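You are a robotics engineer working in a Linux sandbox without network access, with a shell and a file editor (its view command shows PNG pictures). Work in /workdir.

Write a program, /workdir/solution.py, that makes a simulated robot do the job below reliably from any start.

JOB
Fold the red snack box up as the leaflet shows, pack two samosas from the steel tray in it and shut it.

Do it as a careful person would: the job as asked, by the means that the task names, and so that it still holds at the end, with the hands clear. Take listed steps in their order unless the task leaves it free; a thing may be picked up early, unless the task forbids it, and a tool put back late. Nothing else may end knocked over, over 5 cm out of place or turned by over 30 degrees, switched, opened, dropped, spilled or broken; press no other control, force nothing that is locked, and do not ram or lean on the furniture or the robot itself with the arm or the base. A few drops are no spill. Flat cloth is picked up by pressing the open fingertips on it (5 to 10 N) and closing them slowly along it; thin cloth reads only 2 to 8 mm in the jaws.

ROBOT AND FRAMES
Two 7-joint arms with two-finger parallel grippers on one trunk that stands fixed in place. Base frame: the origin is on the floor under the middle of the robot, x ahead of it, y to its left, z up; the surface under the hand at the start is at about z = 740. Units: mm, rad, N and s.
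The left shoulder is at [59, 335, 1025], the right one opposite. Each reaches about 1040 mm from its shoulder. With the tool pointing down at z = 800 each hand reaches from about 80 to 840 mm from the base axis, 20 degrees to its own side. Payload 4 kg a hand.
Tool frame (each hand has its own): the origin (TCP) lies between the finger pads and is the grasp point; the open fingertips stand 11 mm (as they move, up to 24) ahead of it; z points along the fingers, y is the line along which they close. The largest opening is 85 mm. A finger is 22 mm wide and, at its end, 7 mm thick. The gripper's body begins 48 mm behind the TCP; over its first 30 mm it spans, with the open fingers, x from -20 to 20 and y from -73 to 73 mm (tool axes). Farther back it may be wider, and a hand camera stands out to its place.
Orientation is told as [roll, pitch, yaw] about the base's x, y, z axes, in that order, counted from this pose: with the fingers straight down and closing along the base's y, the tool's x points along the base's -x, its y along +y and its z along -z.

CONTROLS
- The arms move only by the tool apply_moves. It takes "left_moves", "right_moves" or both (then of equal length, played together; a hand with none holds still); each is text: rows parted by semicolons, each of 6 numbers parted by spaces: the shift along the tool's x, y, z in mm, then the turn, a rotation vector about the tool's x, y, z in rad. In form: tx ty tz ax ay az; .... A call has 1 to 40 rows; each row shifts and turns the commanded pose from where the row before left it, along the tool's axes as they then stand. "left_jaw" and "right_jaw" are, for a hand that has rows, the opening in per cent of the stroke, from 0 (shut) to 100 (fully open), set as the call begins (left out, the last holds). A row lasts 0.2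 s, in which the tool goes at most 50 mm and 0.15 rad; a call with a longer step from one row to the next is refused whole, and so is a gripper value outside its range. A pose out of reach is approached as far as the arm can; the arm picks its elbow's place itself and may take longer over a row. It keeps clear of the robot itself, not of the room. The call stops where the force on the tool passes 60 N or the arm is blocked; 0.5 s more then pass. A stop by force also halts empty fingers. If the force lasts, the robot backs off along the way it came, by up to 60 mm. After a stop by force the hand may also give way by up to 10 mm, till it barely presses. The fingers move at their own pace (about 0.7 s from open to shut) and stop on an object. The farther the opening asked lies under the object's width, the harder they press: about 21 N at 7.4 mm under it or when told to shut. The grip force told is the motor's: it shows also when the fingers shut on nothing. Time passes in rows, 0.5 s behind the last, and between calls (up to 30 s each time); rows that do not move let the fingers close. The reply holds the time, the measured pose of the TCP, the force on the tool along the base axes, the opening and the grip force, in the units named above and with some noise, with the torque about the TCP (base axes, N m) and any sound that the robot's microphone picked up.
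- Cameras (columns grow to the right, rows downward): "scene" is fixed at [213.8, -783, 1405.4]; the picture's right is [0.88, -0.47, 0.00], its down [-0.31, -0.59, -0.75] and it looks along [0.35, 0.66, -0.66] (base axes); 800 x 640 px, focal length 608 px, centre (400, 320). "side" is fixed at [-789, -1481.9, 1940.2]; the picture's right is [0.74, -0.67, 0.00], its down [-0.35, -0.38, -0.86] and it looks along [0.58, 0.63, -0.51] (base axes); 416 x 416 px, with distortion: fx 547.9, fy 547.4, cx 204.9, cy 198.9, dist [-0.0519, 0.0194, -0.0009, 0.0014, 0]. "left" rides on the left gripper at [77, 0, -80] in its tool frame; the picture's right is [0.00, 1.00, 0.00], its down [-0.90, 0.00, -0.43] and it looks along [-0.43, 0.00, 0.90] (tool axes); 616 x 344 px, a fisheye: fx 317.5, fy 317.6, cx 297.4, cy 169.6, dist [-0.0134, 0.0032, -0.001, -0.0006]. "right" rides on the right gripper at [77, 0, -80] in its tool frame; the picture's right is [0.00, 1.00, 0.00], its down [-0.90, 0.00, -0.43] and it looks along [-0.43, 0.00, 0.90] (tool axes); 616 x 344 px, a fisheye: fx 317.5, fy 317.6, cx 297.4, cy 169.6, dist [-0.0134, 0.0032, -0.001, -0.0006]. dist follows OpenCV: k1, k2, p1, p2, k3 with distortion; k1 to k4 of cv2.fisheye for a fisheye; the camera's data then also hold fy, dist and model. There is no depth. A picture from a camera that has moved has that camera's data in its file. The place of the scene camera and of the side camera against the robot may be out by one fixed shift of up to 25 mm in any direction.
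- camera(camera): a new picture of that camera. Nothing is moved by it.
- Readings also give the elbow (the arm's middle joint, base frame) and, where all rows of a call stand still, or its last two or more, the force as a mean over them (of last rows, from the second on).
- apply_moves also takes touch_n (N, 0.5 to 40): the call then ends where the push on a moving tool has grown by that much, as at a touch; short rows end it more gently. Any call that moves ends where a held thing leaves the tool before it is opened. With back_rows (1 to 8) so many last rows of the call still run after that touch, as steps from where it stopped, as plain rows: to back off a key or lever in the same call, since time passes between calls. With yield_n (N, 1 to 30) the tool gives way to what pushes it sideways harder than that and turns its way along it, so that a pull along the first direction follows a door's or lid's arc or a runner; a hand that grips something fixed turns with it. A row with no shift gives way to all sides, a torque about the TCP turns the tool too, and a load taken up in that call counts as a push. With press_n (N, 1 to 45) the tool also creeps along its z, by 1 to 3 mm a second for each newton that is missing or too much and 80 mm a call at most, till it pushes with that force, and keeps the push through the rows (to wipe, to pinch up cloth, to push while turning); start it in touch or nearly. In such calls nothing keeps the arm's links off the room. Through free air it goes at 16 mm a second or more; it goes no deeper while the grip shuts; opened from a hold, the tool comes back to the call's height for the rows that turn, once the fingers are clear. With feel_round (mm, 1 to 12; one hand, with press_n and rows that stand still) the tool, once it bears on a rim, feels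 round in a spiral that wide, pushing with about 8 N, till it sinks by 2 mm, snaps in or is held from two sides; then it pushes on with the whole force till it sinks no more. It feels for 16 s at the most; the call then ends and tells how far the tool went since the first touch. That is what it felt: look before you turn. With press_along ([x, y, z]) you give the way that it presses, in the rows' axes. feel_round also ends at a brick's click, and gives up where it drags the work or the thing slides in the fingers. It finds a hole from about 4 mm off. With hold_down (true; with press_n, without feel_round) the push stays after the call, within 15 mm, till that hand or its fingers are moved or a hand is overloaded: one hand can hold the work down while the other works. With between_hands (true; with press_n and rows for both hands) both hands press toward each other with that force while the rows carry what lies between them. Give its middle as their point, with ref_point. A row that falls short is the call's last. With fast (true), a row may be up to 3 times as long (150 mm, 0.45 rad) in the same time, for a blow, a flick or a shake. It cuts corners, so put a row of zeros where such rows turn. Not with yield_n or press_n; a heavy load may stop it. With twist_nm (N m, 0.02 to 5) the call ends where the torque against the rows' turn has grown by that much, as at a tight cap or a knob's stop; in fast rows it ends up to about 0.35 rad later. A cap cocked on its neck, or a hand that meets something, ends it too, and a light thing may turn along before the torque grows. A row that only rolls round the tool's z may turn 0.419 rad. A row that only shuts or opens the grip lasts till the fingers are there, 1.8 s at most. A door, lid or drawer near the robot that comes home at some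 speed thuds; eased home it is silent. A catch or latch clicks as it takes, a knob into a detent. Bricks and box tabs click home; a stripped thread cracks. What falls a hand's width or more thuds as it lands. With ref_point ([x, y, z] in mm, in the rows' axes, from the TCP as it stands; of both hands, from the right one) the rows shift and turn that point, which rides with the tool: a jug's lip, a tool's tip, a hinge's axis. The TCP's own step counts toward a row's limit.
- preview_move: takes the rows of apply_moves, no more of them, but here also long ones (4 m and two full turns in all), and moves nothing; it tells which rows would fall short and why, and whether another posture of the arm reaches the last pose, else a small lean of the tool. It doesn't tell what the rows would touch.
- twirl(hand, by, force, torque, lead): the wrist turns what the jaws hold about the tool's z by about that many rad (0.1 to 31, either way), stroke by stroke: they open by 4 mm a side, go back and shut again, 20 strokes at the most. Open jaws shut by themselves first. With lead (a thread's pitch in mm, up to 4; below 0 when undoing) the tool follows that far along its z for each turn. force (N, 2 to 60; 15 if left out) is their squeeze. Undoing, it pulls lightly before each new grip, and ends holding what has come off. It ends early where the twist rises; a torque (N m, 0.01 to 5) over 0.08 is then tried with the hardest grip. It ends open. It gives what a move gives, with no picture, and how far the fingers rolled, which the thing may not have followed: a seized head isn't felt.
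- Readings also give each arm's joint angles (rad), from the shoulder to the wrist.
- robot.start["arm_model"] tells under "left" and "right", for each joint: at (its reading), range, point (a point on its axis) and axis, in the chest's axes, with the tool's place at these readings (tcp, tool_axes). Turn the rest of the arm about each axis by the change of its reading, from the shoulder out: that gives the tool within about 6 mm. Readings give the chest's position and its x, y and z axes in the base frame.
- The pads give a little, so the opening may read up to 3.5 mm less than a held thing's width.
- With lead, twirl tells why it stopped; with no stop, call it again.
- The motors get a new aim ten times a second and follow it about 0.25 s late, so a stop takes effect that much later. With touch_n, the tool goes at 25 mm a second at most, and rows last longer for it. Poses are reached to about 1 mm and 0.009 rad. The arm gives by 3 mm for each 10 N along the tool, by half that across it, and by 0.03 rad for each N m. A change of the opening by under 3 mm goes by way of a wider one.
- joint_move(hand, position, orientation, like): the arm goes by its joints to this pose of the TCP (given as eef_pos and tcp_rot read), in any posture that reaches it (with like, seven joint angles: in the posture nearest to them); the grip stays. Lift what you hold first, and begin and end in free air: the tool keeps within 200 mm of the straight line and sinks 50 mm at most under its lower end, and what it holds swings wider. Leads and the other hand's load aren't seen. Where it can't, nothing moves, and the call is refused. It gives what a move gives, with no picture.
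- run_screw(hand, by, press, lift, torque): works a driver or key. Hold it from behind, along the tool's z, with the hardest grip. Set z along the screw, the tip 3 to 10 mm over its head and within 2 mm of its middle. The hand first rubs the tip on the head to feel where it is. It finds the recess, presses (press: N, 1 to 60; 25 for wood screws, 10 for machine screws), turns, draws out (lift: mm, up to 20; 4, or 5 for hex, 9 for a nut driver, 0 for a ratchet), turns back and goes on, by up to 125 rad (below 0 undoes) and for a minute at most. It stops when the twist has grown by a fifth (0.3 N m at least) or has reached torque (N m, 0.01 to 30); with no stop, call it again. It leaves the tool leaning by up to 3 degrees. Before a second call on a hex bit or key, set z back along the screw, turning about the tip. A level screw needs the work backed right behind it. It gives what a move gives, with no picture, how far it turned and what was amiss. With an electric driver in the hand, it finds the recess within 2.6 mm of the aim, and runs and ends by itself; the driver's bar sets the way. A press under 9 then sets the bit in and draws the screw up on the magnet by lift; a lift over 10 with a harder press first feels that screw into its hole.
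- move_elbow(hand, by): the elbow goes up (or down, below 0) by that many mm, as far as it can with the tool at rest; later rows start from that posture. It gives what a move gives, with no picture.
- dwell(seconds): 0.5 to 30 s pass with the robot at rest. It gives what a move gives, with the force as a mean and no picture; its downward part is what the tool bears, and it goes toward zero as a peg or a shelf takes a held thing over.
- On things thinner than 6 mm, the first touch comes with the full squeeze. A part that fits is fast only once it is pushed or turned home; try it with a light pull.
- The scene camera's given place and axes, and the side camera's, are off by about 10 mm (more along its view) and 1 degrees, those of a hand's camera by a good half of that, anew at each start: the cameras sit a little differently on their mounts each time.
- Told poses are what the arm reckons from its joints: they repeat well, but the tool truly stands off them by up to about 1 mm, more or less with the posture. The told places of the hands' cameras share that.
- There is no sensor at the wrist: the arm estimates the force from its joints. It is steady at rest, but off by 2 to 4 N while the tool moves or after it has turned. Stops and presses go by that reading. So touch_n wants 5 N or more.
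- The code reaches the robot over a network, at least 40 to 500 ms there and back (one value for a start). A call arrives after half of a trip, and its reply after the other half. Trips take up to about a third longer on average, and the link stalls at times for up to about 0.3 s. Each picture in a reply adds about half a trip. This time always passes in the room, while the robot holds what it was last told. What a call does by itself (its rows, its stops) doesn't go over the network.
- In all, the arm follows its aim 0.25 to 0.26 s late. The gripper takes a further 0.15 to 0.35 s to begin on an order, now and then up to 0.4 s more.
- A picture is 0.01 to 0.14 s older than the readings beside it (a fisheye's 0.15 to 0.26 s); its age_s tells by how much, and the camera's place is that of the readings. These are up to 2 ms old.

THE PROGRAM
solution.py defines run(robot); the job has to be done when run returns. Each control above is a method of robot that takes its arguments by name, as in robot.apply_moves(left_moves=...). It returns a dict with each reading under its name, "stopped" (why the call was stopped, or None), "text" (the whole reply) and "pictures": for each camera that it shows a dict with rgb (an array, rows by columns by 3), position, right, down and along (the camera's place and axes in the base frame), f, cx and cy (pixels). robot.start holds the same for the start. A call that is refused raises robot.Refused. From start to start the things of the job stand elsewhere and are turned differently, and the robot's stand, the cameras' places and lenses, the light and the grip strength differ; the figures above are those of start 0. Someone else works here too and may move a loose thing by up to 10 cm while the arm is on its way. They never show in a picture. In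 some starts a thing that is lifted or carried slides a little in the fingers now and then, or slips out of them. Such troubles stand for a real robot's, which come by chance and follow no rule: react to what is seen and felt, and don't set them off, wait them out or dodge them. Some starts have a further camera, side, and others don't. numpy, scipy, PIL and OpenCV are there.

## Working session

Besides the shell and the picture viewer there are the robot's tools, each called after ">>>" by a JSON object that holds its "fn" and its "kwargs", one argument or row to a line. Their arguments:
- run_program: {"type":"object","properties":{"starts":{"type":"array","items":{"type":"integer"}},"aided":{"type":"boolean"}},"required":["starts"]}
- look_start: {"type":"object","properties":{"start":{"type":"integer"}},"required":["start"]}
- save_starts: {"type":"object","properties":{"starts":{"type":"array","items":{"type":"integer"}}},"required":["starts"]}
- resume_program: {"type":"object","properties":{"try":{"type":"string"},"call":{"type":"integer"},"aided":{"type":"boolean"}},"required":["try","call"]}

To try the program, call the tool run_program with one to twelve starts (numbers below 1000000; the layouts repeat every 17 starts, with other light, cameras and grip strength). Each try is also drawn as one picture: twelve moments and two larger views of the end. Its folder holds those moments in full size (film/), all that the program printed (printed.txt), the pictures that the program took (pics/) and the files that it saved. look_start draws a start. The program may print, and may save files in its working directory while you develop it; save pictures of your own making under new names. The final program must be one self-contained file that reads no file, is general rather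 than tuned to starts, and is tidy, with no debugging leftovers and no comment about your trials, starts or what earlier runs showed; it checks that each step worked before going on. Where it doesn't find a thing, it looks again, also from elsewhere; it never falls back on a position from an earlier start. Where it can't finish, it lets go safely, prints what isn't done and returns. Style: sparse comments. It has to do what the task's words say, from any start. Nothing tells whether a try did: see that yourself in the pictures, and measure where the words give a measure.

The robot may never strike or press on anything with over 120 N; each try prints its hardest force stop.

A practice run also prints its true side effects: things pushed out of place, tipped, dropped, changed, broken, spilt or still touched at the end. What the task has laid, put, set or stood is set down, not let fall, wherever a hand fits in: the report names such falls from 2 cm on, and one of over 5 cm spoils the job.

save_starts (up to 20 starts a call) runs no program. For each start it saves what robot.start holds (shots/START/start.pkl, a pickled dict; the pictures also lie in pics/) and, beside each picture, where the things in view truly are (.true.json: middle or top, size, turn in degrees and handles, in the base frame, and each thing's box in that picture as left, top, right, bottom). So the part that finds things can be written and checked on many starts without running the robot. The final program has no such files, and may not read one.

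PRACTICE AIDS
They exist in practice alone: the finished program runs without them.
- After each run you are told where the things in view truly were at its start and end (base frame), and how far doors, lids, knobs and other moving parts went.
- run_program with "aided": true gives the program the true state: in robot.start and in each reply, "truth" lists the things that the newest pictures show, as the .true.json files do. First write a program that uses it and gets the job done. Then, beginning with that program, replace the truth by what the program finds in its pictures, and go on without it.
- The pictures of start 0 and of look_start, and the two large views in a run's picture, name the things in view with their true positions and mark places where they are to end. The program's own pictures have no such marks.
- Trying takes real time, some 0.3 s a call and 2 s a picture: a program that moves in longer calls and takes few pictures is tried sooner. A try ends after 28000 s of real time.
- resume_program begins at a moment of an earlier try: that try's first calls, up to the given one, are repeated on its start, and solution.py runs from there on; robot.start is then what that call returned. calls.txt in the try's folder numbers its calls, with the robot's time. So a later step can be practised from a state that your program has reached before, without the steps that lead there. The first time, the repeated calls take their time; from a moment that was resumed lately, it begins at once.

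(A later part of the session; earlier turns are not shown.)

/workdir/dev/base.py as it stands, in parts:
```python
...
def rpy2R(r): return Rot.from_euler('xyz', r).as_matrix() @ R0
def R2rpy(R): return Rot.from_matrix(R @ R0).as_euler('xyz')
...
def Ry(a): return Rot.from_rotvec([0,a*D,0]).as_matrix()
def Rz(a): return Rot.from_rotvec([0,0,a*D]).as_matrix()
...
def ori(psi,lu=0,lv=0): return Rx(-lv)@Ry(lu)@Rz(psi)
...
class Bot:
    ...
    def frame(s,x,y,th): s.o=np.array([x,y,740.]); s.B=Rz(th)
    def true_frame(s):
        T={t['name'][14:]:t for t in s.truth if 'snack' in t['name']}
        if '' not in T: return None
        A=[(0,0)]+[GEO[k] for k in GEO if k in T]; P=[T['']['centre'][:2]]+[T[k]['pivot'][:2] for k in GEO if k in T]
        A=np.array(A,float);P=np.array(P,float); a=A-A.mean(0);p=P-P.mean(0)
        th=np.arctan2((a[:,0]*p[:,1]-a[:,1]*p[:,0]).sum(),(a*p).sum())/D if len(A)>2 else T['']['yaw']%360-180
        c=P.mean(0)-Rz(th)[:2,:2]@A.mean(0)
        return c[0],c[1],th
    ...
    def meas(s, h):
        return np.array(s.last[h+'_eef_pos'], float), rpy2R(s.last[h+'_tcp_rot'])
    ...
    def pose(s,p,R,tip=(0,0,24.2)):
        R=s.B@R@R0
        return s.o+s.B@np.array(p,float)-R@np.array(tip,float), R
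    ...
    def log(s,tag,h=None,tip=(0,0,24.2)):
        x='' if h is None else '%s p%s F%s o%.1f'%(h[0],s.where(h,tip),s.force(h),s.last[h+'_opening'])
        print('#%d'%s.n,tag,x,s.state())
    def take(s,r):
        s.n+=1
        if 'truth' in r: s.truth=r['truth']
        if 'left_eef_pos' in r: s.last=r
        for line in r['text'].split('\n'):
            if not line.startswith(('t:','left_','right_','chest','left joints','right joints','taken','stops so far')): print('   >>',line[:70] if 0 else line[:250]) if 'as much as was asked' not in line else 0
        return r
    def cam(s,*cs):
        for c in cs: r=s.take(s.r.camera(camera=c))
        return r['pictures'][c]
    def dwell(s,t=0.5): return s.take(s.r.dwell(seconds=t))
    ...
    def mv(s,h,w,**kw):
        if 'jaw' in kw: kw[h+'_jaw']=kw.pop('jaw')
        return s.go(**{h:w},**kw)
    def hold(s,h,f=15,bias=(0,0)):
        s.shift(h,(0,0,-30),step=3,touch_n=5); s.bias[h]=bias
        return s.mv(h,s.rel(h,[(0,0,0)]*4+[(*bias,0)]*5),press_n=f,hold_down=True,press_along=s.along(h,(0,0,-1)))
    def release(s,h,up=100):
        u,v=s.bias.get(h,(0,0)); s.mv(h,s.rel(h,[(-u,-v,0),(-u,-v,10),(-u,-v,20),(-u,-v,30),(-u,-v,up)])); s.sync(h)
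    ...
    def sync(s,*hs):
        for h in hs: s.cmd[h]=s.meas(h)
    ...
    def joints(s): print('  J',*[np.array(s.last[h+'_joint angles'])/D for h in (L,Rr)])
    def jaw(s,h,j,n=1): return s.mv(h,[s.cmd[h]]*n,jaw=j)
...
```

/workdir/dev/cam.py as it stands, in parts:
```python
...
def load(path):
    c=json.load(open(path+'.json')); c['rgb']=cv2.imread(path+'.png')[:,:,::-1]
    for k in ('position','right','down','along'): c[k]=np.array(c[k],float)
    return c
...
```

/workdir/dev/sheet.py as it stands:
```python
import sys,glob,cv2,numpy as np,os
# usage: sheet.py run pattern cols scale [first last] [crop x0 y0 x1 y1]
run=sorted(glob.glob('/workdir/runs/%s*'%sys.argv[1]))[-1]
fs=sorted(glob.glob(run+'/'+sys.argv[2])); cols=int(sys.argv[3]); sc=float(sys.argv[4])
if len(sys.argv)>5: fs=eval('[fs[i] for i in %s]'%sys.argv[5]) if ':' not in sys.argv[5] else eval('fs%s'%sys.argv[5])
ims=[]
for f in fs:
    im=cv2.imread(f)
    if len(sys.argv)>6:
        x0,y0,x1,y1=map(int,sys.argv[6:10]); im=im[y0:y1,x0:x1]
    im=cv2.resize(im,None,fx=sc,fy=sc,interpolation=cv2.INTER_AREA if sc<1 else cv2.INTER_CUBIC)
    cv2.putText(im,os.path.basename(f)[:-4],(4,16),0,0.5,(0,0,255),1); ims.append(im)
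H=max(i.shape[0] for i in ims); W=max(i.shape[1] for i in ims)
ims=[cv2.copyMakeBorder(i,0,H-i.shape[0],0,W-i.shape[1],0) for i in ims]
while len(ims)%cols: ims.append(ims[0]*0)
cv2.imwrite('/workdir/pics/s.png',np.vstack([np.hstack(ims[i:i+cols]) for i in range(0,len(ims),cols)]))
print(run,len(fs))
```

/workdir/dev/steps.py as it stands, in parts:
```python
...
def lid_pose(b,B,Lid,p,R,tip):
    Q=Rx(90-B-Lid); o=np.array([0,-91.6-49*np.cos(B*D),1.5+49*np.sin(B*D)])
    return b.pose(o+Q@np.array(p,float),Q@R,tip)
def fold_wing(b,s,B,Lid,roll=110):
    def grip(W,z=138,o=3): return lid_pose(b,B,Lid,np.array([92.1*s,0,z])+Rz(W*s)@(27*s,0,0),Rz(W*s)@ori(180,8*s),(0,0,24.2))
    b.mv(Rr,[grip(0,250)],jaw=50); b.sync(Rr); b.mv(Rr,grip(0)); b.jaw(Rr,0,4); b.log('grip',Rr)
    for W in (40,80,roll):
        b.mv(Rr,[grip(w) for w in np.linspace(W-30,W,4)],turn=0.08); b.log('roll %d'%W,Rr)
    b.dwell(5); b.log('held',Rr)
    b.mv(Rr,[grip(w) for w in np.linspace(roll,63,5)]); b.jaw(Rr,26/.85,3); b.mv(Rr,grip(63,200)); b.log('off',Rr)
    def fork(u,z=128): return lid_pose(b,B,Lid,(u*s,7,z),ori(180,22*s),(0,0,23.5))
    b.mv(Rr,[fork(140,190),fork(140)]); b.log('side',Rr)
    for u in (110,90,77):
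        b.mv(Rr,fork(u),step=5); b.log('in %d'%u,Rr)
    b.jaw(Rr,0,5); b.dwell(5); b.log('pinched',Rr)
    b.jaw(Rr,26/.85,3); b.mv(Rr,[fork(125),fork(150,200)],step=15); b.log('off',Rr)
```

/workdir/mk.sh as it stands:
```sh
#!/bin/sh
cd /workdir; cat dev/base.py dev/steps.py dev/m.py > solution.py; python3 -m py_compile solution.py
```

View /workdir/pics/leaf.png

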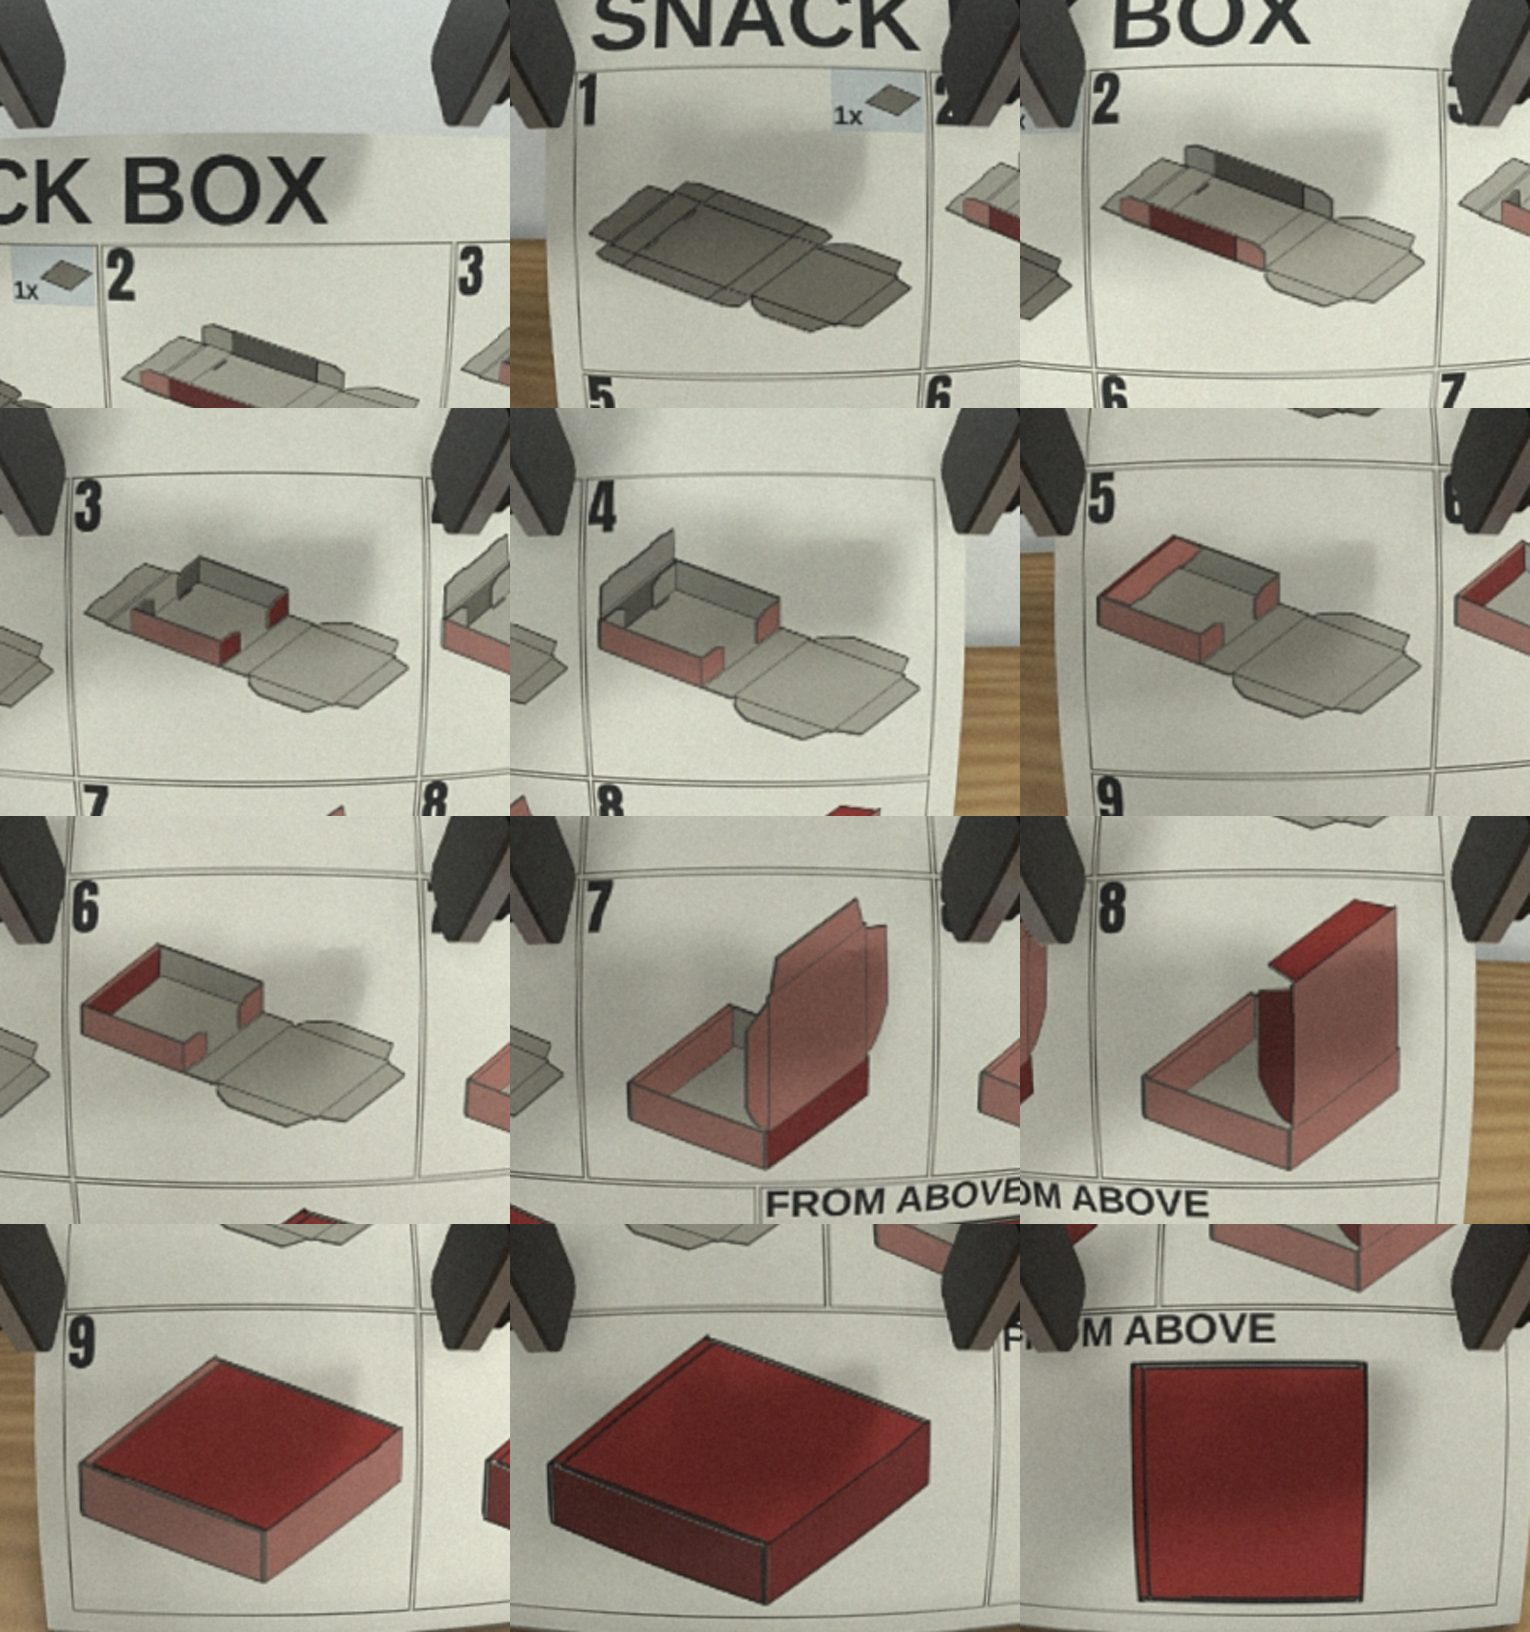

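```bash
cd /workdir; cat runs/043_start14/printed.txt | cut -c1-170; ls runs/043_start14 runs/043_start14/pics runs/043_start14/film; tail -5 runs/042_start14/calls.txt; python3 dev/sheet.py 043 'film/*' 4 0.5
```

```text
#5 grip r p[ 119.  -158.6  170. ] F[ 1.5 -2.9 -0.2] o2.8 B=44.6 Tk=1 | box 0.6 -0.4 0.3 z0 t0
#6 roll 40 r p[ 113.  -141.9  175. ] F[ 4.4 -2.9  1.6] o3.1 B=46.5 Wf=39.2 Tk=1 | box 0.8 -0.4 0.2 z0 t0
#7 roll 80 r p[  98.7 -133.6  177.6] F[13.5 -4.1  3.2] o3.1 B=48.1 Wf=70 Tk=1 | box -0.7 -2.0 -0.8 z0 t0
#8 roll 110 r p[  84.4 -129.5  176.6] F[18.6 -3.9  3.2] o3.1 B=46.8 Wf=78.4 Tk=1 | box -5.2 -5.8 -3.7 z0 t0
#9 held r p[  82.8 -128.6  176.6] F[13.  -3.   5.5] o3.1 B=46.8 Wf=78.7 Tk=1 | box -5.8 -6.0 -4.1 z0 t0
#12 off r p[  94.2 -153.2  230.6] F[-0.2  1.6 -0.8] o25.9 B=45.2 Wf=37 Tk=1 | box -5.0 -5.8 -4.1 z0 t0
#13 side r p[ 115.4 -168.9  153.6] F[-0.5  0.4  0.2] o25.9 B=45.2 Wf=37 Tk=1 | box -4.6 -5.6 -4.0 z0 t0
#14 in 110 r p[  91.2 -151.7  156.3] F[ 1.2 -0.8 -1.8] o25.9 B=51.8 Lid=34.3 Wf=41.3 | box -4.4 -5.6 -3.8 z0 t0
#15 in 90 r p[  74.8 -141.   158.2] F[-0.2  0.5 -1.3] o25.9 B=56.5 Lid=38.1 Wf=41.3 Tk=1 | box -4.2 -5.6 -3.8 z0 t0
#16 in 77 r p[  64.3 -133.6  159.8] F[-0.2 -0.4  0.4] o25.9 B=58.2 Lid=38.8 Wf=41.3 Tk=1 | box -4.2 -5.6 -3.8 z0 t0
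#18 pinched r p[  64.1 -133.6  160.3] F[-0.6  0.6 -0.6] o0.0 B=54.7 Lid=38.1 Wf=41.3 Tk=1 | box -3.4 -5.5 -3.5 z0 t0
#20 off r p[ 121.5 -191.2  222.4] F[-0.7  0.8 -1.5] o25.9 B=45.1 Wf=41.3 Tk=1 | box -3.0 -5.3 -3.3 z0 t0
  J [ 24.1  46.1 -17.  109.8 -43.3  12.9   5.7] [ -31.5   70.8  -96.1   63.6 -136.3 -101.3  107.4]
#24 grip r p[-118.8 -160.4  170.7] F[ 2.1 -0.1  3. ] o0.0 B=9.7 Tk=1 | box -2.4 -5.3 -3.2 z0 t0
#25 roll 40 r p[-112.1 -142.5  174.2] F[-1.3  0.2  0.6] o0.0 B=18.7 Tk=1 | box -2.2 -5.3 -3.2 z0 t0
#26 roll 80 r p[ -96.8 -133.5  176.7] F[-0.9 -0.8 -1.1] o0.0 B=18.7 Lid=30.3 | box -2.0 -5.3 -3.3 z0 t0
#27 roll 110 r p[ -82.3 -134.5  176.6] F[-1.3  1.3  1.1] o0.0 B=18.7 Lid=30.3 | box -1.6 -5.1 -3.2 z0 t0
#28 held r p[ -82.5 -134.4  176.5] F[-0.6  0.3  0.9] o0.0 B=18.7 Lid=30.3 | box -1.4 -5.2 -3.0 z0 t0
#31 off r p[-104.6 -150.7  236.6] F[ 0.6  0.3 -0.7] o25.9 B=18.7 Tk=1 | box -1.2 -5.2 -3.0 z0 t0
   >> right hand out of reach, approached as far as the arm can: row 12 (row 12: joint 4 at its end (1 is at the shoulder); short by 5.0 mm and 0.0 rad)
#32 ABORT l[ -1.4 -24.1   2.9] F[-4.5  2.  35. ] r[-139.4 -158.2  195.8] F[ 0.9  0.5 -0.5] B=18.7 Tk=1 | box -1.2 -5.2 -3.0 z0 t0
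runs/043_start14:
calls.txt
film
film.png
pics
printed.txt
solution.py

runs/043_start14/film:
00_224s.png
01_237s.png
02_251s.png
03_262s.png
04_278s.png
05_296s.png
06_296s.png
07_312s.png
08_312s.png
09_334s.png
10_342s.png
11_343s.png

runs/043_start14/pics:
149_scene.json
149_scene.png
172_scene.json
172_scene.png
185_scene.json
185_scene.png
111 259.2 s dwell
112 259.3 s camera
113 260.7 s apply_moves
114 262.1 s apply_moves
115 262.2 s camera
/workdir/runs/043_start14 12
```

View /workdir/pics/s.png

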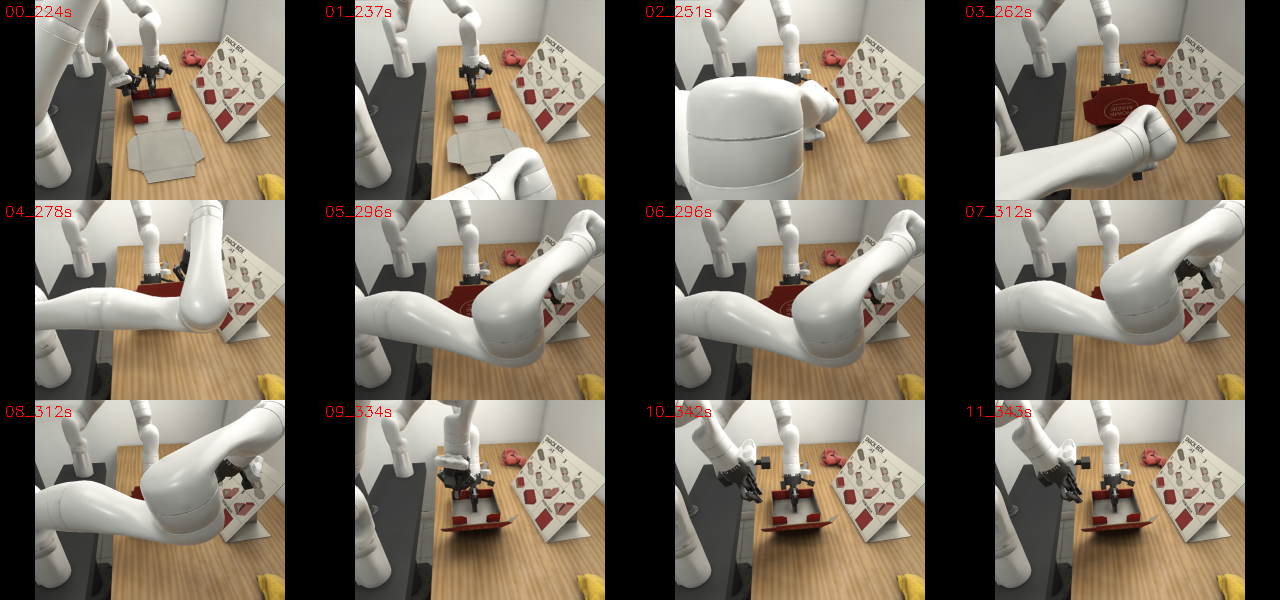

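```bash
cd /workdir; cat > dev/m.py <<'EOF'
def main(robot):
    b=Bot(robot); b.frame(413,-45.6,2.0); b.cam('scene'); b.frame(*b.true_frame()); b.only='B Lid Wf Wn Tk'
    b.mv(Rr,[b.pose((0,-300,150),ori(110,0,-20)),b.pose((60,-260,300),ori(180,0,-14))])
    B,Lid,s=44.3,31.9,1
    def grip(W,z=125,d=30): return lid_pose(b,B,Lid,np.array([92.1*s,0,z])+Rz(W*s)@(d*s,0,0),Rz(W*s)@ori(180,12*s),(0,0,24.2))
    b.mv(Rr,[grip(0,250)],jaw=50); b.sync(Rr); b.mv(Rr,grip(0)); b.jaw(Rr,0,4); b.log('grip',Rr)
    for W in (20,35,50,65,80,95,110):
        b.mv(Rr,[grip(w) for w in np.linspace(W-15,W,3)[1:]],turn=0.08)
        if W in (50,80,110): b.cam('right','side') if 'side' in robot.start.get('pictures',{}) else b.cam('right')
        e=Rot.from_matrix(b.cmd[Rr][1].T@b.meas(Rr)[1]).as_rotvec()/D
        b.log('roll %d e%s M%s g%s'%(W,e,np.array(b.last['right_moment'])*100,b.last['right_grasp_force']),Rr)
    b.dwell(5); b.log('held',Rr); b.cam('scene')
EOF
./mk.sh; python3 - <<'EOF'
import json
t=json.load(open('/workdir/shots/14/pics/000_scene.true.json'))
for x in t['things']:
    if 'snack' in x['name'] and ('wing' in x['name'] or 'flap' in x['name'] or x['name'].endswith('lid')): print(x)
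EOF
```

```text
{'name': 'red snack box left lid wing', 'centre': [530.0, -273.0, 741.0], 'handles': [[544.0, -283.0, 741.0]], 'moves': 'turns', 'axis': [0.03, -1.0, 0.0], 'pivot': [511.0, -270.0, 741.0], 'now': 0.0, 'shut_open': [90.0, 0.0], 'box': [471, 415, 542, 522]}
{'name': 'red snack box lid', 'centre': [419.0, -273.0, 741.0], 'moves': 'turns', 'axis': [-1.0, -0.03, 0.0], 'pivot': [416.0, -186.0, 741.0], 'now': 0.0, 'shut_open': [90.0, 0.0], 'box': [324, 412, 514, 555]}
```

>>> {"fn": "resume_program", "kwargs": {
  "try": "042_start14",
  "call": 114,
  "aided": true
}}

```text
start 14: the program ran to its end; ended at 278 s after 12 calls; force stops 0; side effects: snack box is still touched; snack box left dust is still touched; picture: runs/044_start14/film.png
truly, at the start (base frame, mm): red snack box middle [411.0, -46.0, 741.0], turned -178.0 degrees; samosa middle [455.0, 287.0, 753.0], turned -8.0 degrees; red snack box inside top [411.0, -48.0, 743.0], turned -178.0 degrees; samosa middle [484.0, 365.0, 753.0], turned 152.0 degrees; steel tray middle [471.0, 327.0, 745.0], turned -20.0 degrees; red snack box left back ear middle [536.0, -157.0, 741.0], turned to 0.0 degrees (shut 90.0, open 0.0); red baby t-shirt middle [723.0, 417.0, 760.0], its own corners (two of the hem, then the upper outer ends) [[679.0, 438.0, 741.0], [711.0, 435.0, 742.0], [661.0, 448.0, 743.0], [754.0, 363.0, 741.0]], the middle of its top edge [730.0, 486.0, 742.0], 28% lying open; red snack box left side middle [533.0, -42.0, 741.0], turned to 0.0 degrees (shut 90.0, open 0.0); leaflet middle [742.0, -67.0, 873.0], turned -87.0 degrees; red snack box back wall middle [415.0, -162.0, 741.0], turned to -0.0 degrees (shut 90.0, open 0.0); red snack box left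 lid wing middle [530.0, -273.0, 741.0], turned to 0.0 degrees (shut 90.0, open 0.0); red snack box lid middle [419.0, -273.0, 741.0], turned to 0.0 degrees (shut 90.0, open 0.0); red snack box left front ear middle [528.0, 76.0, 741.0], turned to -0.0 degrees (shut 90.0, open 0.0); red snack box right back ear middle [294.0, -165.0, 741.0], turned to 0.0 degrees (shut 90.0, open 0.0); red snack box front wall middle [408.0, 70.0, 741.0], turned to -0.0 degrees (shut 90.0, open 0.0); red snack box inner wall middle [406.0, 126.0, 741.0], turned to 0.0 degrees (shut 90.0, open 0.0)
truly, at the end (base frame, mm): red snack box middle [415.0, -45.0, 741.0], turned -178.0 degrees; samosa middle [455.0, 287.0, 753.0], turned -8.0 degrees; red snack box inside top [415.0, -47.0, 743.0], turned -178.0 degrees; samosa middle [484.0, 365.0, 753.0], turned 152.0 degrees; red snack box left lid wing middle [520.0, -171.0, 867.0], turned to 67.0 degrees (shut 90.0, open 0.0); red snack box inner wall middle [412.0, 39.0, 767.0], turned to 97.2 degrees (shut 90.0, open 0.0); red snack box right side middle [318.0, -49.0, 766.0], turned to 88.8 degrees (shut 90.0, open 0.0); red snack box left side middle [512.0, -41.0, 766.0], turned to 88.8 degrees (shut 90.0, open 0.0); red snack box front wall middle [412.0, 46.0, 766.0], turned to 89.5 degrees (shut 90.0, open 0.0); red snack box wall top middle [412.0, 43.0, 791.0], turned to 81.8 degrees (shut 90.0, open 0.0); red snack box back wall middle [420.0, -154.0, 759.0], turned to 44.4 degrees (shut 90.0, open 0.0); red snack box right back ear middle [350.0, -136.0, 766.0], turned to 90.0 degrees (shut 90.0, open 0.0); red snack box left back ear middle [488.0, -131.0, 766.0], turned to 89.9 degrees (shut 90.0, open 0.0); red snack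 box lid flap middle [422.0, -215.0, 964.0], turned to 1.0 degrees (shut 90.0, open 0.0); red snack box left front ear middle [479.0, 46.0, 767.0], turned to 89.6 degrees (shut 90.0, open 0.0); red snack box lid middle [421.0, -191.0, 860.0], turned to 32.5 degrees (shut 90.0, open 0.0)
truly, parts that move: red snack box left back ear turns from 90 (shut) to 0 (open) degrees: 0 at the start, 0 to 90 on the way, 89.9 at the end; red snack box left side turns from 90 (shut) to 0 (open) degrees: 0 at the start, 0 to 88.8 on the way, 88.8 at the end; red snack box back wall turns from 90 (shut) to 0 (open) degrees: -0 at the start, -0 to 45.3 on the way, 44.4 at the end; red snack box left lid wing turns from 90 (shut) to 0 (open) degrees: 0 at the start, -0.4 to 67 on the way, 67 at the end; red snack box lid turns from 90 (shut) to 0 (open) degrees: 0 at the start, 0 to 32.5 on the way, 32.5 at the end; red snack box left front ear turns from 90 (shut) to 0 (open) degrees: -0 at the start, -0 to 89.6 on the way, 89.6 at the end; red snack box right back ear turns from 90 (shut) to 0 (open) degrees: 0 at the start, 0 to 90 on the way, 90 at the end; red snack box front wall turns from 90 (shut) to 0 (open) degrees: -0 at the start, -0 to 89.5 on the way, 89.5 at the end
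#5 grip r p[ 122.1 -157.   157.8] F[ 0.8 -1.  -1.9] o2.8 B=44.4 Tk=1 | box 0.6 -0.4 0.3 z0 t0
#6 roll 20 e[-0.6  0.   0.5] M[ 27. -14. -31.] g39.6 r p[ 121.  -146.8  160.2] F[-2.1 -0.7 -2.1] o3.1 B=44 Wf=18.9 Tk=1 | box 0.6 -0.4 0.3 z0 t0
#7 roll 35 e[-0.5 -0.1  0.5] M[  7.  57. -31.] g39.3 r p[ 117.8 -139.9  161.8] F[ 2.8 -1.9 -1.3] o3.1 B=44.4 Wf=33.9 Tk=1 | box 1.0 -0.4 0.2 z0 t0
#9 roll 50 e[-0.5 -0.2  0.5] M[ -5.   1. -33.] g39.5 r p[ 112.9 -134.7  163.3] F[ 2.  -0.4 -0.9] o2.8 B=44.4 Wf=49 Tk=1 | box 1.0 -0.4 0.2 z0 t0
#10 roll 65 e[-0.5 -0.   0.3] M[-16.  27. -29.] g39.3 r p[ 106.3 -130.7  164.9] F[6.  1.2 0.3] o2.8 B=45.3 Wf=64.3 Tk=1 | box 0.8 -0.8 0.2 z0 t0
   >> right hand out of reach, approached as far as the arm can: row 2 (row 2: joint 6, 7 at its end (1 is at the shoulder); short by 1.0 mm and 0.052 rad)
#11 ABORT l[  0.3 -19.8   2.9] F[-2.5  3.2 33.6] r[ 104.8 -130.3  164.4] F[ 8.8 -1.8  0. ] B=44.5 Wf=67 Tk=1 | box 0.8 -0.8 0.2 z0 t0
```

```bash
cd /workdir; python3 - <<'EOF'
import pickle,numpy as np
np.set_printoptions(precision=3,suppress=True,linewidth=200)
s=pickle.load(open('shots/14/start.pkl','rb'))
print([k for k in s])
m=s['arm_model']
for h in ('left','right'):
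    print(h)
    for k,v in m[h].items():
        if isinstance(v,list) and isinstance(v[0],dict):
            for j in v: print('  ',j)
        else: print('  ',k,v)
print({k:v for k,v in m.items() if k not in('left','right')})
for i in range(17):
    s=pickle.load(open('shots/%d/start.pkl'%i,'rb'))
    print(i,s['chest position'] if 'chest position' in s else '',np.round(np.degrees(s['left_joint angles'])),np.round(np.degrees(s['right_joint angles'])),s['right_elbow'])
EOF
grep -h " J " runs/0[34]*/printed.txt | tail
```

```text
['stopped', 'text', 't', 'left_eef_pos', 'left_tcp_rot', 'left_contact_force', 'left_moment', 'left_opening', 'left_grasp_force', 'left_joint angles', 'left_elbow', 'right_eef_pos', 'right_tcp_rot', 'right_contact_force', 'right_moment', 'right_opening', 'right_grasp_force', 'right_joint angles', 'right_elbow', 'chest position', 'chest axes', 'pictures', 'arm_model']
left
   at [0.33091, 0.55152, 0.6271, 1.39469, -0.32481, 1.29905, -2.83005]
   range [[-3.05433, 3.05433], [-2.19911, 2.19911], [-3.05433, 3.05433], [0.03491, 2.53073], [-3.05433, 3.05433], [-2.04204, 2.04204], [-3.05433, 3.05433]]
   point [[60.0, 330.0, -128.4], [61.7, 335.1, 0.0], [168.1, 305.3, 179.2], [273.7, 263.5, 356.4], [466.1, 319.3, 298.5], [563.2, 350.4, 270.0], [563.3, 350.3, 102.6]]
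   axis [[0.0, 0.0, -1.0], [0.325, 0.9457, 0.0], [0.4956, -0.1703, 0.8517], [-0.2094, 0.9282, 0.3075], [0.9167, 0.2958, -0.2685], [-0.307, 0.9517, 0.0001], [-0.0002, 0.0, -1.0]]
   slides [False, False, False, False, False, False, False]
   tcp [563.2, 350.3, -39.5]
   tool_axes [[-1.0, -0.0006, 0.0002], [-0.0006, 1.0, 0.0], [-0.0002, 0.0, -1.0]]
right
   at [0.03211, 0.57927, -0.65432, 1.28212, 0.3468, 1.39138, 2.4768]
   range [[-3.05433, 3.05433], [-2.19911, 2.19911], [-3.05433, 3.05433], [0.03491, 2.53073], [-3.05433, 3.05433], [-2.04204, 2.04204], [-3.05433, 3.05433]]
   point [[60.0, -330.0, -128.4], [60.2, -335.4, 0.0], [175.5, -338.0, 176.1], [287.2, -329.4, 354.3], [444.9, -197.6, 319.3], [526.7, -133.0, 300.4], [526.8, -133.0, 133.0]]
   axis [[0.0, 0.0, 1.0], [-0.0321, 0.9995, 0.0], [-0.5471, -0.0176, -0.8369], [-0.5346, 0.7767, 0.3331], [-0.7733, -0.6086, 0.178], [-0.6187, 0.7856, -0.0015], [-0.0012, 0.0009, 1.0]]
   slides [False, False, False, False, False, False, False]
   tcp [527.0, -133.1, -9.1]
   tool_axes [[-1.0, -0.0022, -0.0012], [-0.0022, 1.0, -0.0009], [0.0012, -0.0009, -1.0]]
{}
0 [0.1, 0.1, 1024.8] [ -9.  26. -35.  88.  16.  71. 151.] [-36.  35. -78.  85.  34.  87. 138.] [245.0, -476.0, 1373.1]
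1 [0.2, 0.1, 1024.6] [-26.  39. -72.  86.  37.  82. 133.] [ -3.  19. -39.  87.  12.  78. 142.] [196.1, -342.9, 1423.1]
2 [0.1, 0.0, 1024.8] [-29.  44. -62.  77.  38.  81. 149.] [ -1.  34. -40.  76.  21.  78. 141.] [290.8, -339.1, 1377.0]
3 [0.1, 0.0, 1024.7] [ -2.  14. -32.  89.   8.  79. 150.] [-13.  30. -50.  78.  23.  83. 144.] [258.0, -384.0, 1391.9]
4 [-0.2, 0.1, 1024.7] [121. -42.  78.  90.  42.  98. 140.] [ 38.  17.  -6.  82.   2.  81. 136.] [157.0, -261.1, 1429.0]
5 [-0.1, 0.1, 1024.8] [ 38.  18.  -7.  88.   2.  74. 134.] [  28.   27.   53.   94.  -23.   70. -151.] [236.9, -243.0, 1396.9]
6 [0.0, -0.1, 1024.8] [  3.  12. -24.  89.   5.  80. 153.] [-27.  38. -66.  80.  34.  83. 142.] [283.0, -451.8, 1360.0]
7 [-0.1, 0.1, 1024.6] [  45.   26.   74.   91.  -26.   82. -149.] [  7.  36. -34.  75.  20.  74. 139.] [306.0, -306.0, 1365.0]
8 [0.1, -0.0, 1024.7] [ 40.  18.  -5.  85.   2.  77. 135.] [  38.   22.   62.   95.  -20.   75. -152.] [193.9, -236.0, 1412.9]
9 [0.0, 0.1, 1024.8] [ -4.  19. -41.  84.  12.  82. 143.] [-23.  33. -61.  84.  29.  80. 140.] [263.0, -423.9, 1382.1]
10 [-0.1, -0.0, 1024.8] [-11.  23. -32.  90.  13.  71. 156.] [-24.  31. -64.  78.  28.  87. 142.] [250.9, -423.8, 1388.0]
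11 [0.1, 0.0, 1024.7] [ -1.  15. -32.  85.   8.  82. 148.] [-19.  30. -56.  80.  25.  82. 143.] [254.1, -404.2, 1391.1]
12 [0.1, -0.1, 1024.7] [  4.  34. -34.  76.  19.  75. 142.] [-45.  38. -87.  91.  38.  87. 137.] [231.0, -516.0, 1362.0]
13 [0.2, 0.1, 1024.7] [124. -43.  75.  92.  41.  98. 133.] [  8.  35. -33.  69.  19.  81. 141.] [296.1, -305.0, 1372.0]
14 [-0.1, 0.2, 1024.8] [  19.   32.   36.   80.  -19.   74. -162.] [  2.  33. -37.  74.  20.  80. 142.] [286.9, -329.0, 1378.9]
15 [-0.0, 0.1, 1024.7] [ 18.  24. -22.  79.   9.  80. 140.] [-24.  28. -52.  92.  23.  71. 148.] [235.1, -415.9, 1397.9]
16 [0.0, -0.0, 1024.6] [-27.  26. -58.  83.  22.  83. 149.] [-17.  28. -52.  78.  22.  84. 146.] [243.9, -393.8, 1398.0]
  J [ 24.1  46.1 -17.  109.8 -43.3  12.9   5.7] [ -31.5   70.8  -96.1   63.6 -136.3 -101.3  107.4]
```

```bash
cd /workdir; cat > dev/kin.py <<'EOF'
SIGN={L:-1,Rr:1}
LIMIT=np.array([175,126,175,145,175,117,175.])
def zyz(M):
    return np.array([np.arctan2(M[1,2],M[0,2]),np.arccos(np.clip(M[2,2],-1,1)),np.arctan2(M[2,1],-M[2,0])])/D
def posture(h,pose,swivel=0):
    p,R=pose; s=SIGN[h]; a,f=421.,314.4
    w=p-309.5*R[:,2]-(60,-330*s,1025); n=np.linalg.norm(w); w=w/n
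    c=(a*a+n*n-f*f)/(2*a*n)
    if abs(c)>1: return None
    y=np.cross([0,0,1],w); y=Rot.from_rotvec(w*swivel*s*D).apply(y/np.linalg.norm(y))
    z=c*w+np.sqrt(1-c*c)*np.cross(w,y)
    A=np.c_[np.cross(y,z),y,z]; bend=np.arccos((n*n-a*a-f*f)/(2*a*f))/D
    q=np.r_[zyz(A),bend,zyz((A@Ry(bend)).T@R@Rz(TWIST[h]))]*(s,1,-s,1,-s,1,-s)
    return (q+180)%360-180
TWIST={L:0,Rr:0}
EOF
cat > /tmp/k.py <<'EOF'
exec(open('/workdir/dev/base.py').read()); exec(open('/workdir/dev/kin.py').read())
for i in (0,3,5,14):
    s=pickle.load(open('/workdir/shots/%d/start.pkl'%i,'rb'))
    for h in (L,Rr):
        q=np.degrees(s[h+'_joint angles']); P=(np.array(s[h+'_eef_pos']),rpy2R(s[h+'_tcp_rot']))
        sw=min(np.arange(-90,90,.5),key=lambda x:np.abs(posture(h,P,x)[:6]-q[:6]).sum())
        print(i,h,sw,q,posture(h,P,sw))
EOF
python3 /tmp/k.py
```

```text
0 left 17.0 [ -9.2  26.3 -35.4  87.9  15.8  70.8 151.4] [ -9.6  25.3 -35.8  89.   15.3  70.7 -28.7]
0 right 43.5 [-35.7  34.9 -77.8  85.5  34.1  86.8 138.3] [-37.9  33.3 -79.6  87.1  32.7  86.8 -41.8]
3 left 9.5 [ -2.2  14.1 -31.7  88.8   7.5  79.2 150. ] [ -2.9  13.3 -32.5  89.7   7.2  79.2 -30.1]
3 right 26.5 [-13.   29.9 -50.2  77.6  22.7  82.8 143.9] [-13.6  28.4 -50.1  78.9  21.6  82.6 -35.8]
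5 left 3.0 [ 38.   18.4  -7.2  87.7   2.4  74.  134.5] [ 37.8  18.2  -7.8  88.    2.6  73.9 -45.9]
5 right -26.5 [  28.4   27.2   52.7   93.9  -22.7   70.3 -151. ] [ 27.7  28.9  52.5  92.7 -24.   70.4  29.5]
14 left -21.0 [  19.    31.6   35.9   79.9  -18.6   74.4 -162.2] [ 18.7  32.6  35.9  79.1 -19.2  74.3  17.8]
14 right 22.0 [  1.8  33.2 -37.5  73.5  19.9  79.7 141.9] [  1.7  32.  -37.4  74.6  19.3  79.6 -38. ]
```

```bash
cd /workdir; sed -i 's/^TWIST=.*/TWIST={L:180,Rr:180}/' dev/kin.py
sed -i 's#cat dev/base.py dev/steps.py#cat dev/base.py dev/kin.py dev/steps.py#' mk.sh
cat >> dev/kin.py <<'EOF'
def reset(b,h,pose,sw=15):
    q=posture(h,pose,sw)
    b.take(b.r.joint_move(hand=h,position=[float(x) for x in pose[0]],orientation=[float(x) for x in R2rpy(pose[1])],like=[float(x) for x in q*D])); b.sync(h)
EOF
python3 - <<'EOF'
s=open('/workdir/dev/steps.py').read()
s=s[:s.index('def fold_wing')]+'''def fold_wing(b,s,B,Lid,roll=118,g1=15,g2=0,psi=180):
    def grip(W,z=134): return lid_pose(b,B,Lid,np.array([92.1*s,0,z])+Rz(W*s)@(31*s,0,0),Rz(W*s)@ori(psi,g1*s),(0,0,24.2))
    b.mv(Rr,[grip(0,250)],jaw=60); b.sync(Rr); b.mv(Rr,grip(0)); b.jaw(Rr,0,4); b.log('grip',Rr)
    W0=0
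    for W in (90,roll):
        b.mv(Rr,[grip(w) for w in np.linspace(W0,W,7)[1:]],turn=0.1); b.log('roll %d'%W,Rr); W0=W
    b.dwell(5); b.log('held',Rr); b.joints()
    b.mv(Rr,[grip(w) for w in np.linspace(roll,70,5)]); b.jaw(Rr,32/.85,3); b.mv(Rr,grip(70,250)); b.log('off',Rr)
    def fork(u,z=144,o=33): return lid_pose(b,B,Lid,(u*s,o/2-1.5,z),ori(psi,g2*s),(0,0,23.5))
    b.mv(Rr,[fork(135,250),fork(135)]); b.log('side',Rr)
    for u in (105,92,80):
        b.mv(Rr,fork(u),step=5); b.log('in %d'%u,Rr)
    for o in (22,13):
        b.mv(Rr,[fork(80,o=o)]*3,jaw=o/.85); b.log('pinch',Rr)
    b.dwell(5); b.log('pinched',Rr)
    b.mv(Rr,[fork(82)]*3,jaw=33/.85); b.mv(Rr,[fork(125),fork(135,250)],step=15); b.log('off',Rr)
'''
open('/workdir/dev/steps.py','w').write(s)
EOF
cat > dev/m.py <<'EOF'
def main(robot):
    b=Bot(robot); b.frame(413,-45.6,2.0); b.cam('scene'); b.frame(*b.true_frame()); b.only='B Lid Wf Wn Tk'
    b.mv(Rr,[b.pose((0,-300,150),ori(110,0,-20)),b.pose((60,-300,330),ori(180,0,-14))]); b.joints()
    reset(b,Rr,b.pose((60,-300,330),ori(180,0,-14))); b.joints()
    fold_wing(b,1,44.3,31.9); b.cam('scene'); b.joints()
EOF
./mk.sh
```

```text
(no output)
```

>>> {"fn": "resume_program", "kwargs": {
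  "try": "042_start14",
  "call": 114,
  "aided": true
}}

```text
start 14: the program ran to its end; ended at 318 s after 22 calls; force stops 0; side effects: snack box is still touched; picture: runs/045_start14/film.png
truly, at the start (base frame, mm): red snack box middle [411.0, -46.0, 741.0], turned -178.0 degrees; samosa middle [455.0, 287.0, 753.0], turned -8.0 degrees; red snack box inside top [411.0, -48.0, 743.0], turned -178.0 degrees; samosa middle [484.0, 365.0, 753.0], turned 152.0 degrees; steel tray middle [471.0, 327.0, 745.0], turned -20.0 degrees; red snack box left back ear middle [536.0, -157.0, 741.0], turned to 0.0 degrees (shut 90.0, open 0.0); red baby t-shirt middle [723.0, 417.0, 760.0], its own corners (two of the hem, then the upper outer ends) [[679.0, 438.0, 741.0], [711.0, 435.0, 742.0], [661.0, 448.0, 743.0], [754.0, 363.0, 741.0]], the middle of its top edge [730.0, 486.0, 742.0], 28% lying open; red snack box left side middle [533.0, -42.0, 741.0], turned to 0.0 degrees (shut 90.0, open 0.0); leaflet middle [742.0, -67.0, 873.0], turned -87.0 degrees; red snack box back wall middle [415.0, -162.0, 741.0], turned to -0.0 degrees (shut 90.0, open 0.0); red snack box left lid wing middle [530.0, -273.0, 741.0], turned to 0.0 degrees (shut 90.0, open 0.0); red snack box lid middle [419.0, -273.0, 741.0], turned to 0.0 degrees (shut 90.0, open 0.0); red snack box left front ear middle [528.0, 76.0, 741.0], turned to -0.0 degrees (shut 90.0, open 0.0); red snack box right back ear middle [294.0, -165.0, 741.0], turned to 0.0 degrees (shut 90.0, open 0.0); red snack box front wall middle [408.0, 70.0, 741.0], turned to -0.0 degrees (shut 90.0, open 0.0); red snack box inner wall middle [406.0, 126.0, 741.0], turned to 0.0 degrees (shut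 90.0, open 0.0)
truly, at the end (base frame, mm): red snack box middle [410.0, -52.0, 741.0], turned 177.0 degrees; samosa middle [455.0, 287.0, 753.0], turned -8.0 degrees; red snack box inside top [410.0, -54.0, 743.0], turned 177.0 degrees; samosa middle [484.0, 365.0, 753.0], turned 152.0 degrees; red snack box inner wall middle [414.0, 33.0, 767.0], turned to 97.3 degrees (shut 90.0, open 0.0); red snack box right side middle [313.0, -48.0, 766.0], turned to 88.8 degrees (shut 90.0, open 0.0); red snack box left side middle [507.0, -56.0, 766.0], turned to 88.8 degrees (shut 90.0, open 0.0); red snack box front wall middle [414.0, 40.0, 766.0], turned to 89.5 degrees (shut 90.0, open 0.0); red snack box wall top middle [414.0, 37.0, 791.0], turned to 81.8 degrees (shut 90.0, open 0.0); red snack box back wall middle [405.0, -161.0, 758.0], turned to 43.0 degrees (shut 90.0, open 0.0); red snack box right back ear middle [337.0, -137.0, 766.0], turned to 90.0 degrees (shut 90.0, open 0.0); red snack box left back ear middle [476.0, -143.0, 766.0], turned to 89.9 degrees (shut 90.0, open 0.0); red snack box left front ear middle [482.0, 33.0, 767.0], turned to 89.6 degrees (shut 90.0, open 0.0); red snack box lid middle [403.0, -202.0, 858.0], turned to 32.0 degrees (shut 90.0, open 0.0); red snack box lid flap middle [402.0, -229.0, 961.0], turned to 1.0 degrees (shut 90.0, open 0.0); red snack box left lid wing middle [503.0, -190.0, 866.0], turned to 68.0 degrees (shut 90.0, open 0.0)
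truly, parts that move: red snack box left back ear turns from 90 (shut) to 0 (open) degrees: 0 at the start, 0 to 90 on the way, 89.9 at the end; red snack box left side turns from 90 (shut) to 0 (open) degrees: 0 at the start, 0 to 88.8 on the way, 88.8 at the end; red snack box back wall turns from 90 (shut) to 0 (open) degrees: -0 at the start, -0 to 46.2 on the way, 43 at the end; red snack box left lid wing turns from 90 (shut) to 0 (open) degrees: 0 at the start, -0.5 to 117.7 on the way, 68 at the end; red snack box lid turns from 90 (shut) to 0 (open) degrees: 0 at the start, 0 to 32 on the way, 32 at the end; red snack box left front ear turns from 90 (shut) to 0 (open) degrees: -0 at the start, -0 to 89.6 on the way, 89.6 at the end; red snack box right back ear turns from 90 (shut) to 0 (open) degrees: 0 at the start, 0 to 90 on the way, 90 at the end; red snack box front wall turns from 90 (shut) to 0 (open) degrees: -0 at the start, -0 to 89.5 on the way, 89.5 at the end
  J [ 23.9  45.8 -16.5 110.  -43.2  13.    5.8] [ -50.3   55.1 -107.9   76.7 -133.9 -103.8  139.9]
  J [ 23.9  45.9 -16.6 109.9 -43.2  12.9   5.9] [-35.3  20.7 -34.3  77.7  -2.5  86.    5.3]
#6 grip r p[ 123.6 -158.9  166.1] F[ 1.5  1.3 -1.2] o2.8 B=44.3 Tk=1 | box 1.2 -0.8 0.3 z0 t0
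#7 roll 90 r p[  94.4 -129.1  174.4] F[ 6.7 -1.4  0.2] o2.8 B=46 Wf=89.5 Tk=1 | box 1.2 -1.0 0.5 z0 t0
#8 roll 118 r p[  80.5 -132.4  173.6] F[ 5.6  0.6 -3.1] o2.8 B=45.9 Lid=30.7 Wf=117.6 Tk=1 | box 1.0 -1.0 0.3 z0 t0
#9 held r p[  79.7 -132.7  173.8] F[ 5.   0.  -2.4] o2.8 B=46 Lid=30.7 Wf=117.7 Tk=1 | box 0.7 -1.4 0.2 z0 t0
  J [ 23.8  46.  -16.7 109.8 -43.1  12.9   6. ] [-16.8  35.  -58.7  98.7  38.5  60.4  65. ]
#12 off r p[ 104.1 -158.8  286.4] F[ 1.3  1.9 -1.6] o31.8 B=44.8 Lid=30.5 Tk=1 | box 0.9 -1.4 0.2 z0 t0
#13 side r p[ 136.  -146.8  179.1] F[ 1.5 -1.1 -0.9] o31.8 B=44.8 Wf=68 Tk=1 | box 0.9 -1.6 0.2 z0 t0
#14 in 105 r p[ 106.6 -146.6  179.5] F[ 4.2  1.2 -2.8] o31.8 B=43.9 Wf=88.8 Tk=1 | box 0.9 -1.8 0.2 z0 t0
#15 in 92 r p[  99.3 -147.7  181.1] F[11.1  0.5  1.4] o31.8 B=45.2 Wf=91.5 Tk=1 | box -1.2 -4.2 -1.2 z0 t0
#16 in 80 r p[  88.6 -148.6  182. ] F[14.4  2.4  0.6] o31.8 B=45 Wf=94.2 Tk=1 | box -4.7 -7.2 -4.0 z0 t0
#17 pinch r p[  87.7 -153.5  180.7] F[13.4  0.7  0.4] o22.0 B=43.1 Wf=94.5 Tk=1 | box -4.9 -7.0 -4.1 z0 t0
#18 pinch r p[  87.3 -157.4  179.4] F[12.1  0.2  0.6] o11.9 B=42.1 Wf=94.4 Tk=1 | box -5.3 -7.2 -4.4 z0 t0
#19 pinched r p[  85.9 -157.4  179.4] F[ 9.6 -0.6  0.8] o11.9 B=41.9 Wf=94.6 Tk=1 | box -5.3 -7.6 -4.7 z0 t0
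#21 off r p[ 134.9 -172.3  282.1] F[ 1.3  1.8 -1.8] o33.2 B=43 Lid=32 Tk=1 | box -4.9 -7.2 -4.6 z0 t0
  J [ 23.7  46.3 -17.7 109.9 -43.3  12.6   6.2] [-15.8  31.2 -35.   72.    3.5  78.5 -13.5]
```

```bash
cd /workdir; cat > dev/m.py <<'EOF'
def main(robot):
    b=Bot(robot); b.frame(413,-45.6,2.0); b.cam('scene'); b.frame(*b.true_frame()); b.only='B Lid Wf Wn Tk'
    b.mv(Rr,[b.pose((0,-300,150),ori(110,0,-20)),b.pose((60,-300,330),ori(180,0,-14))])
    reset(b,Rr,b.pose((60,-300,330),ori(180,0,-14)))
    b.release(L,40); b.mv(L,[b.pose((0,-64,30),ori(180,0,20)),b.pose((0,-64,14),ori(180,0,20))]); b.hold(L,42); b.sync(Rr)
    b.cam('scene'); b.frame(*b.true_frame())
    fold_wing(b,1,44.3,31.9); b.cam('scene'); b.joints()
    fold_wing(b,-1,44.3,31.9,g1=10); b.cam('scene'); b.joints()
EOF
./mk.sh
```

```text
(no output)
```

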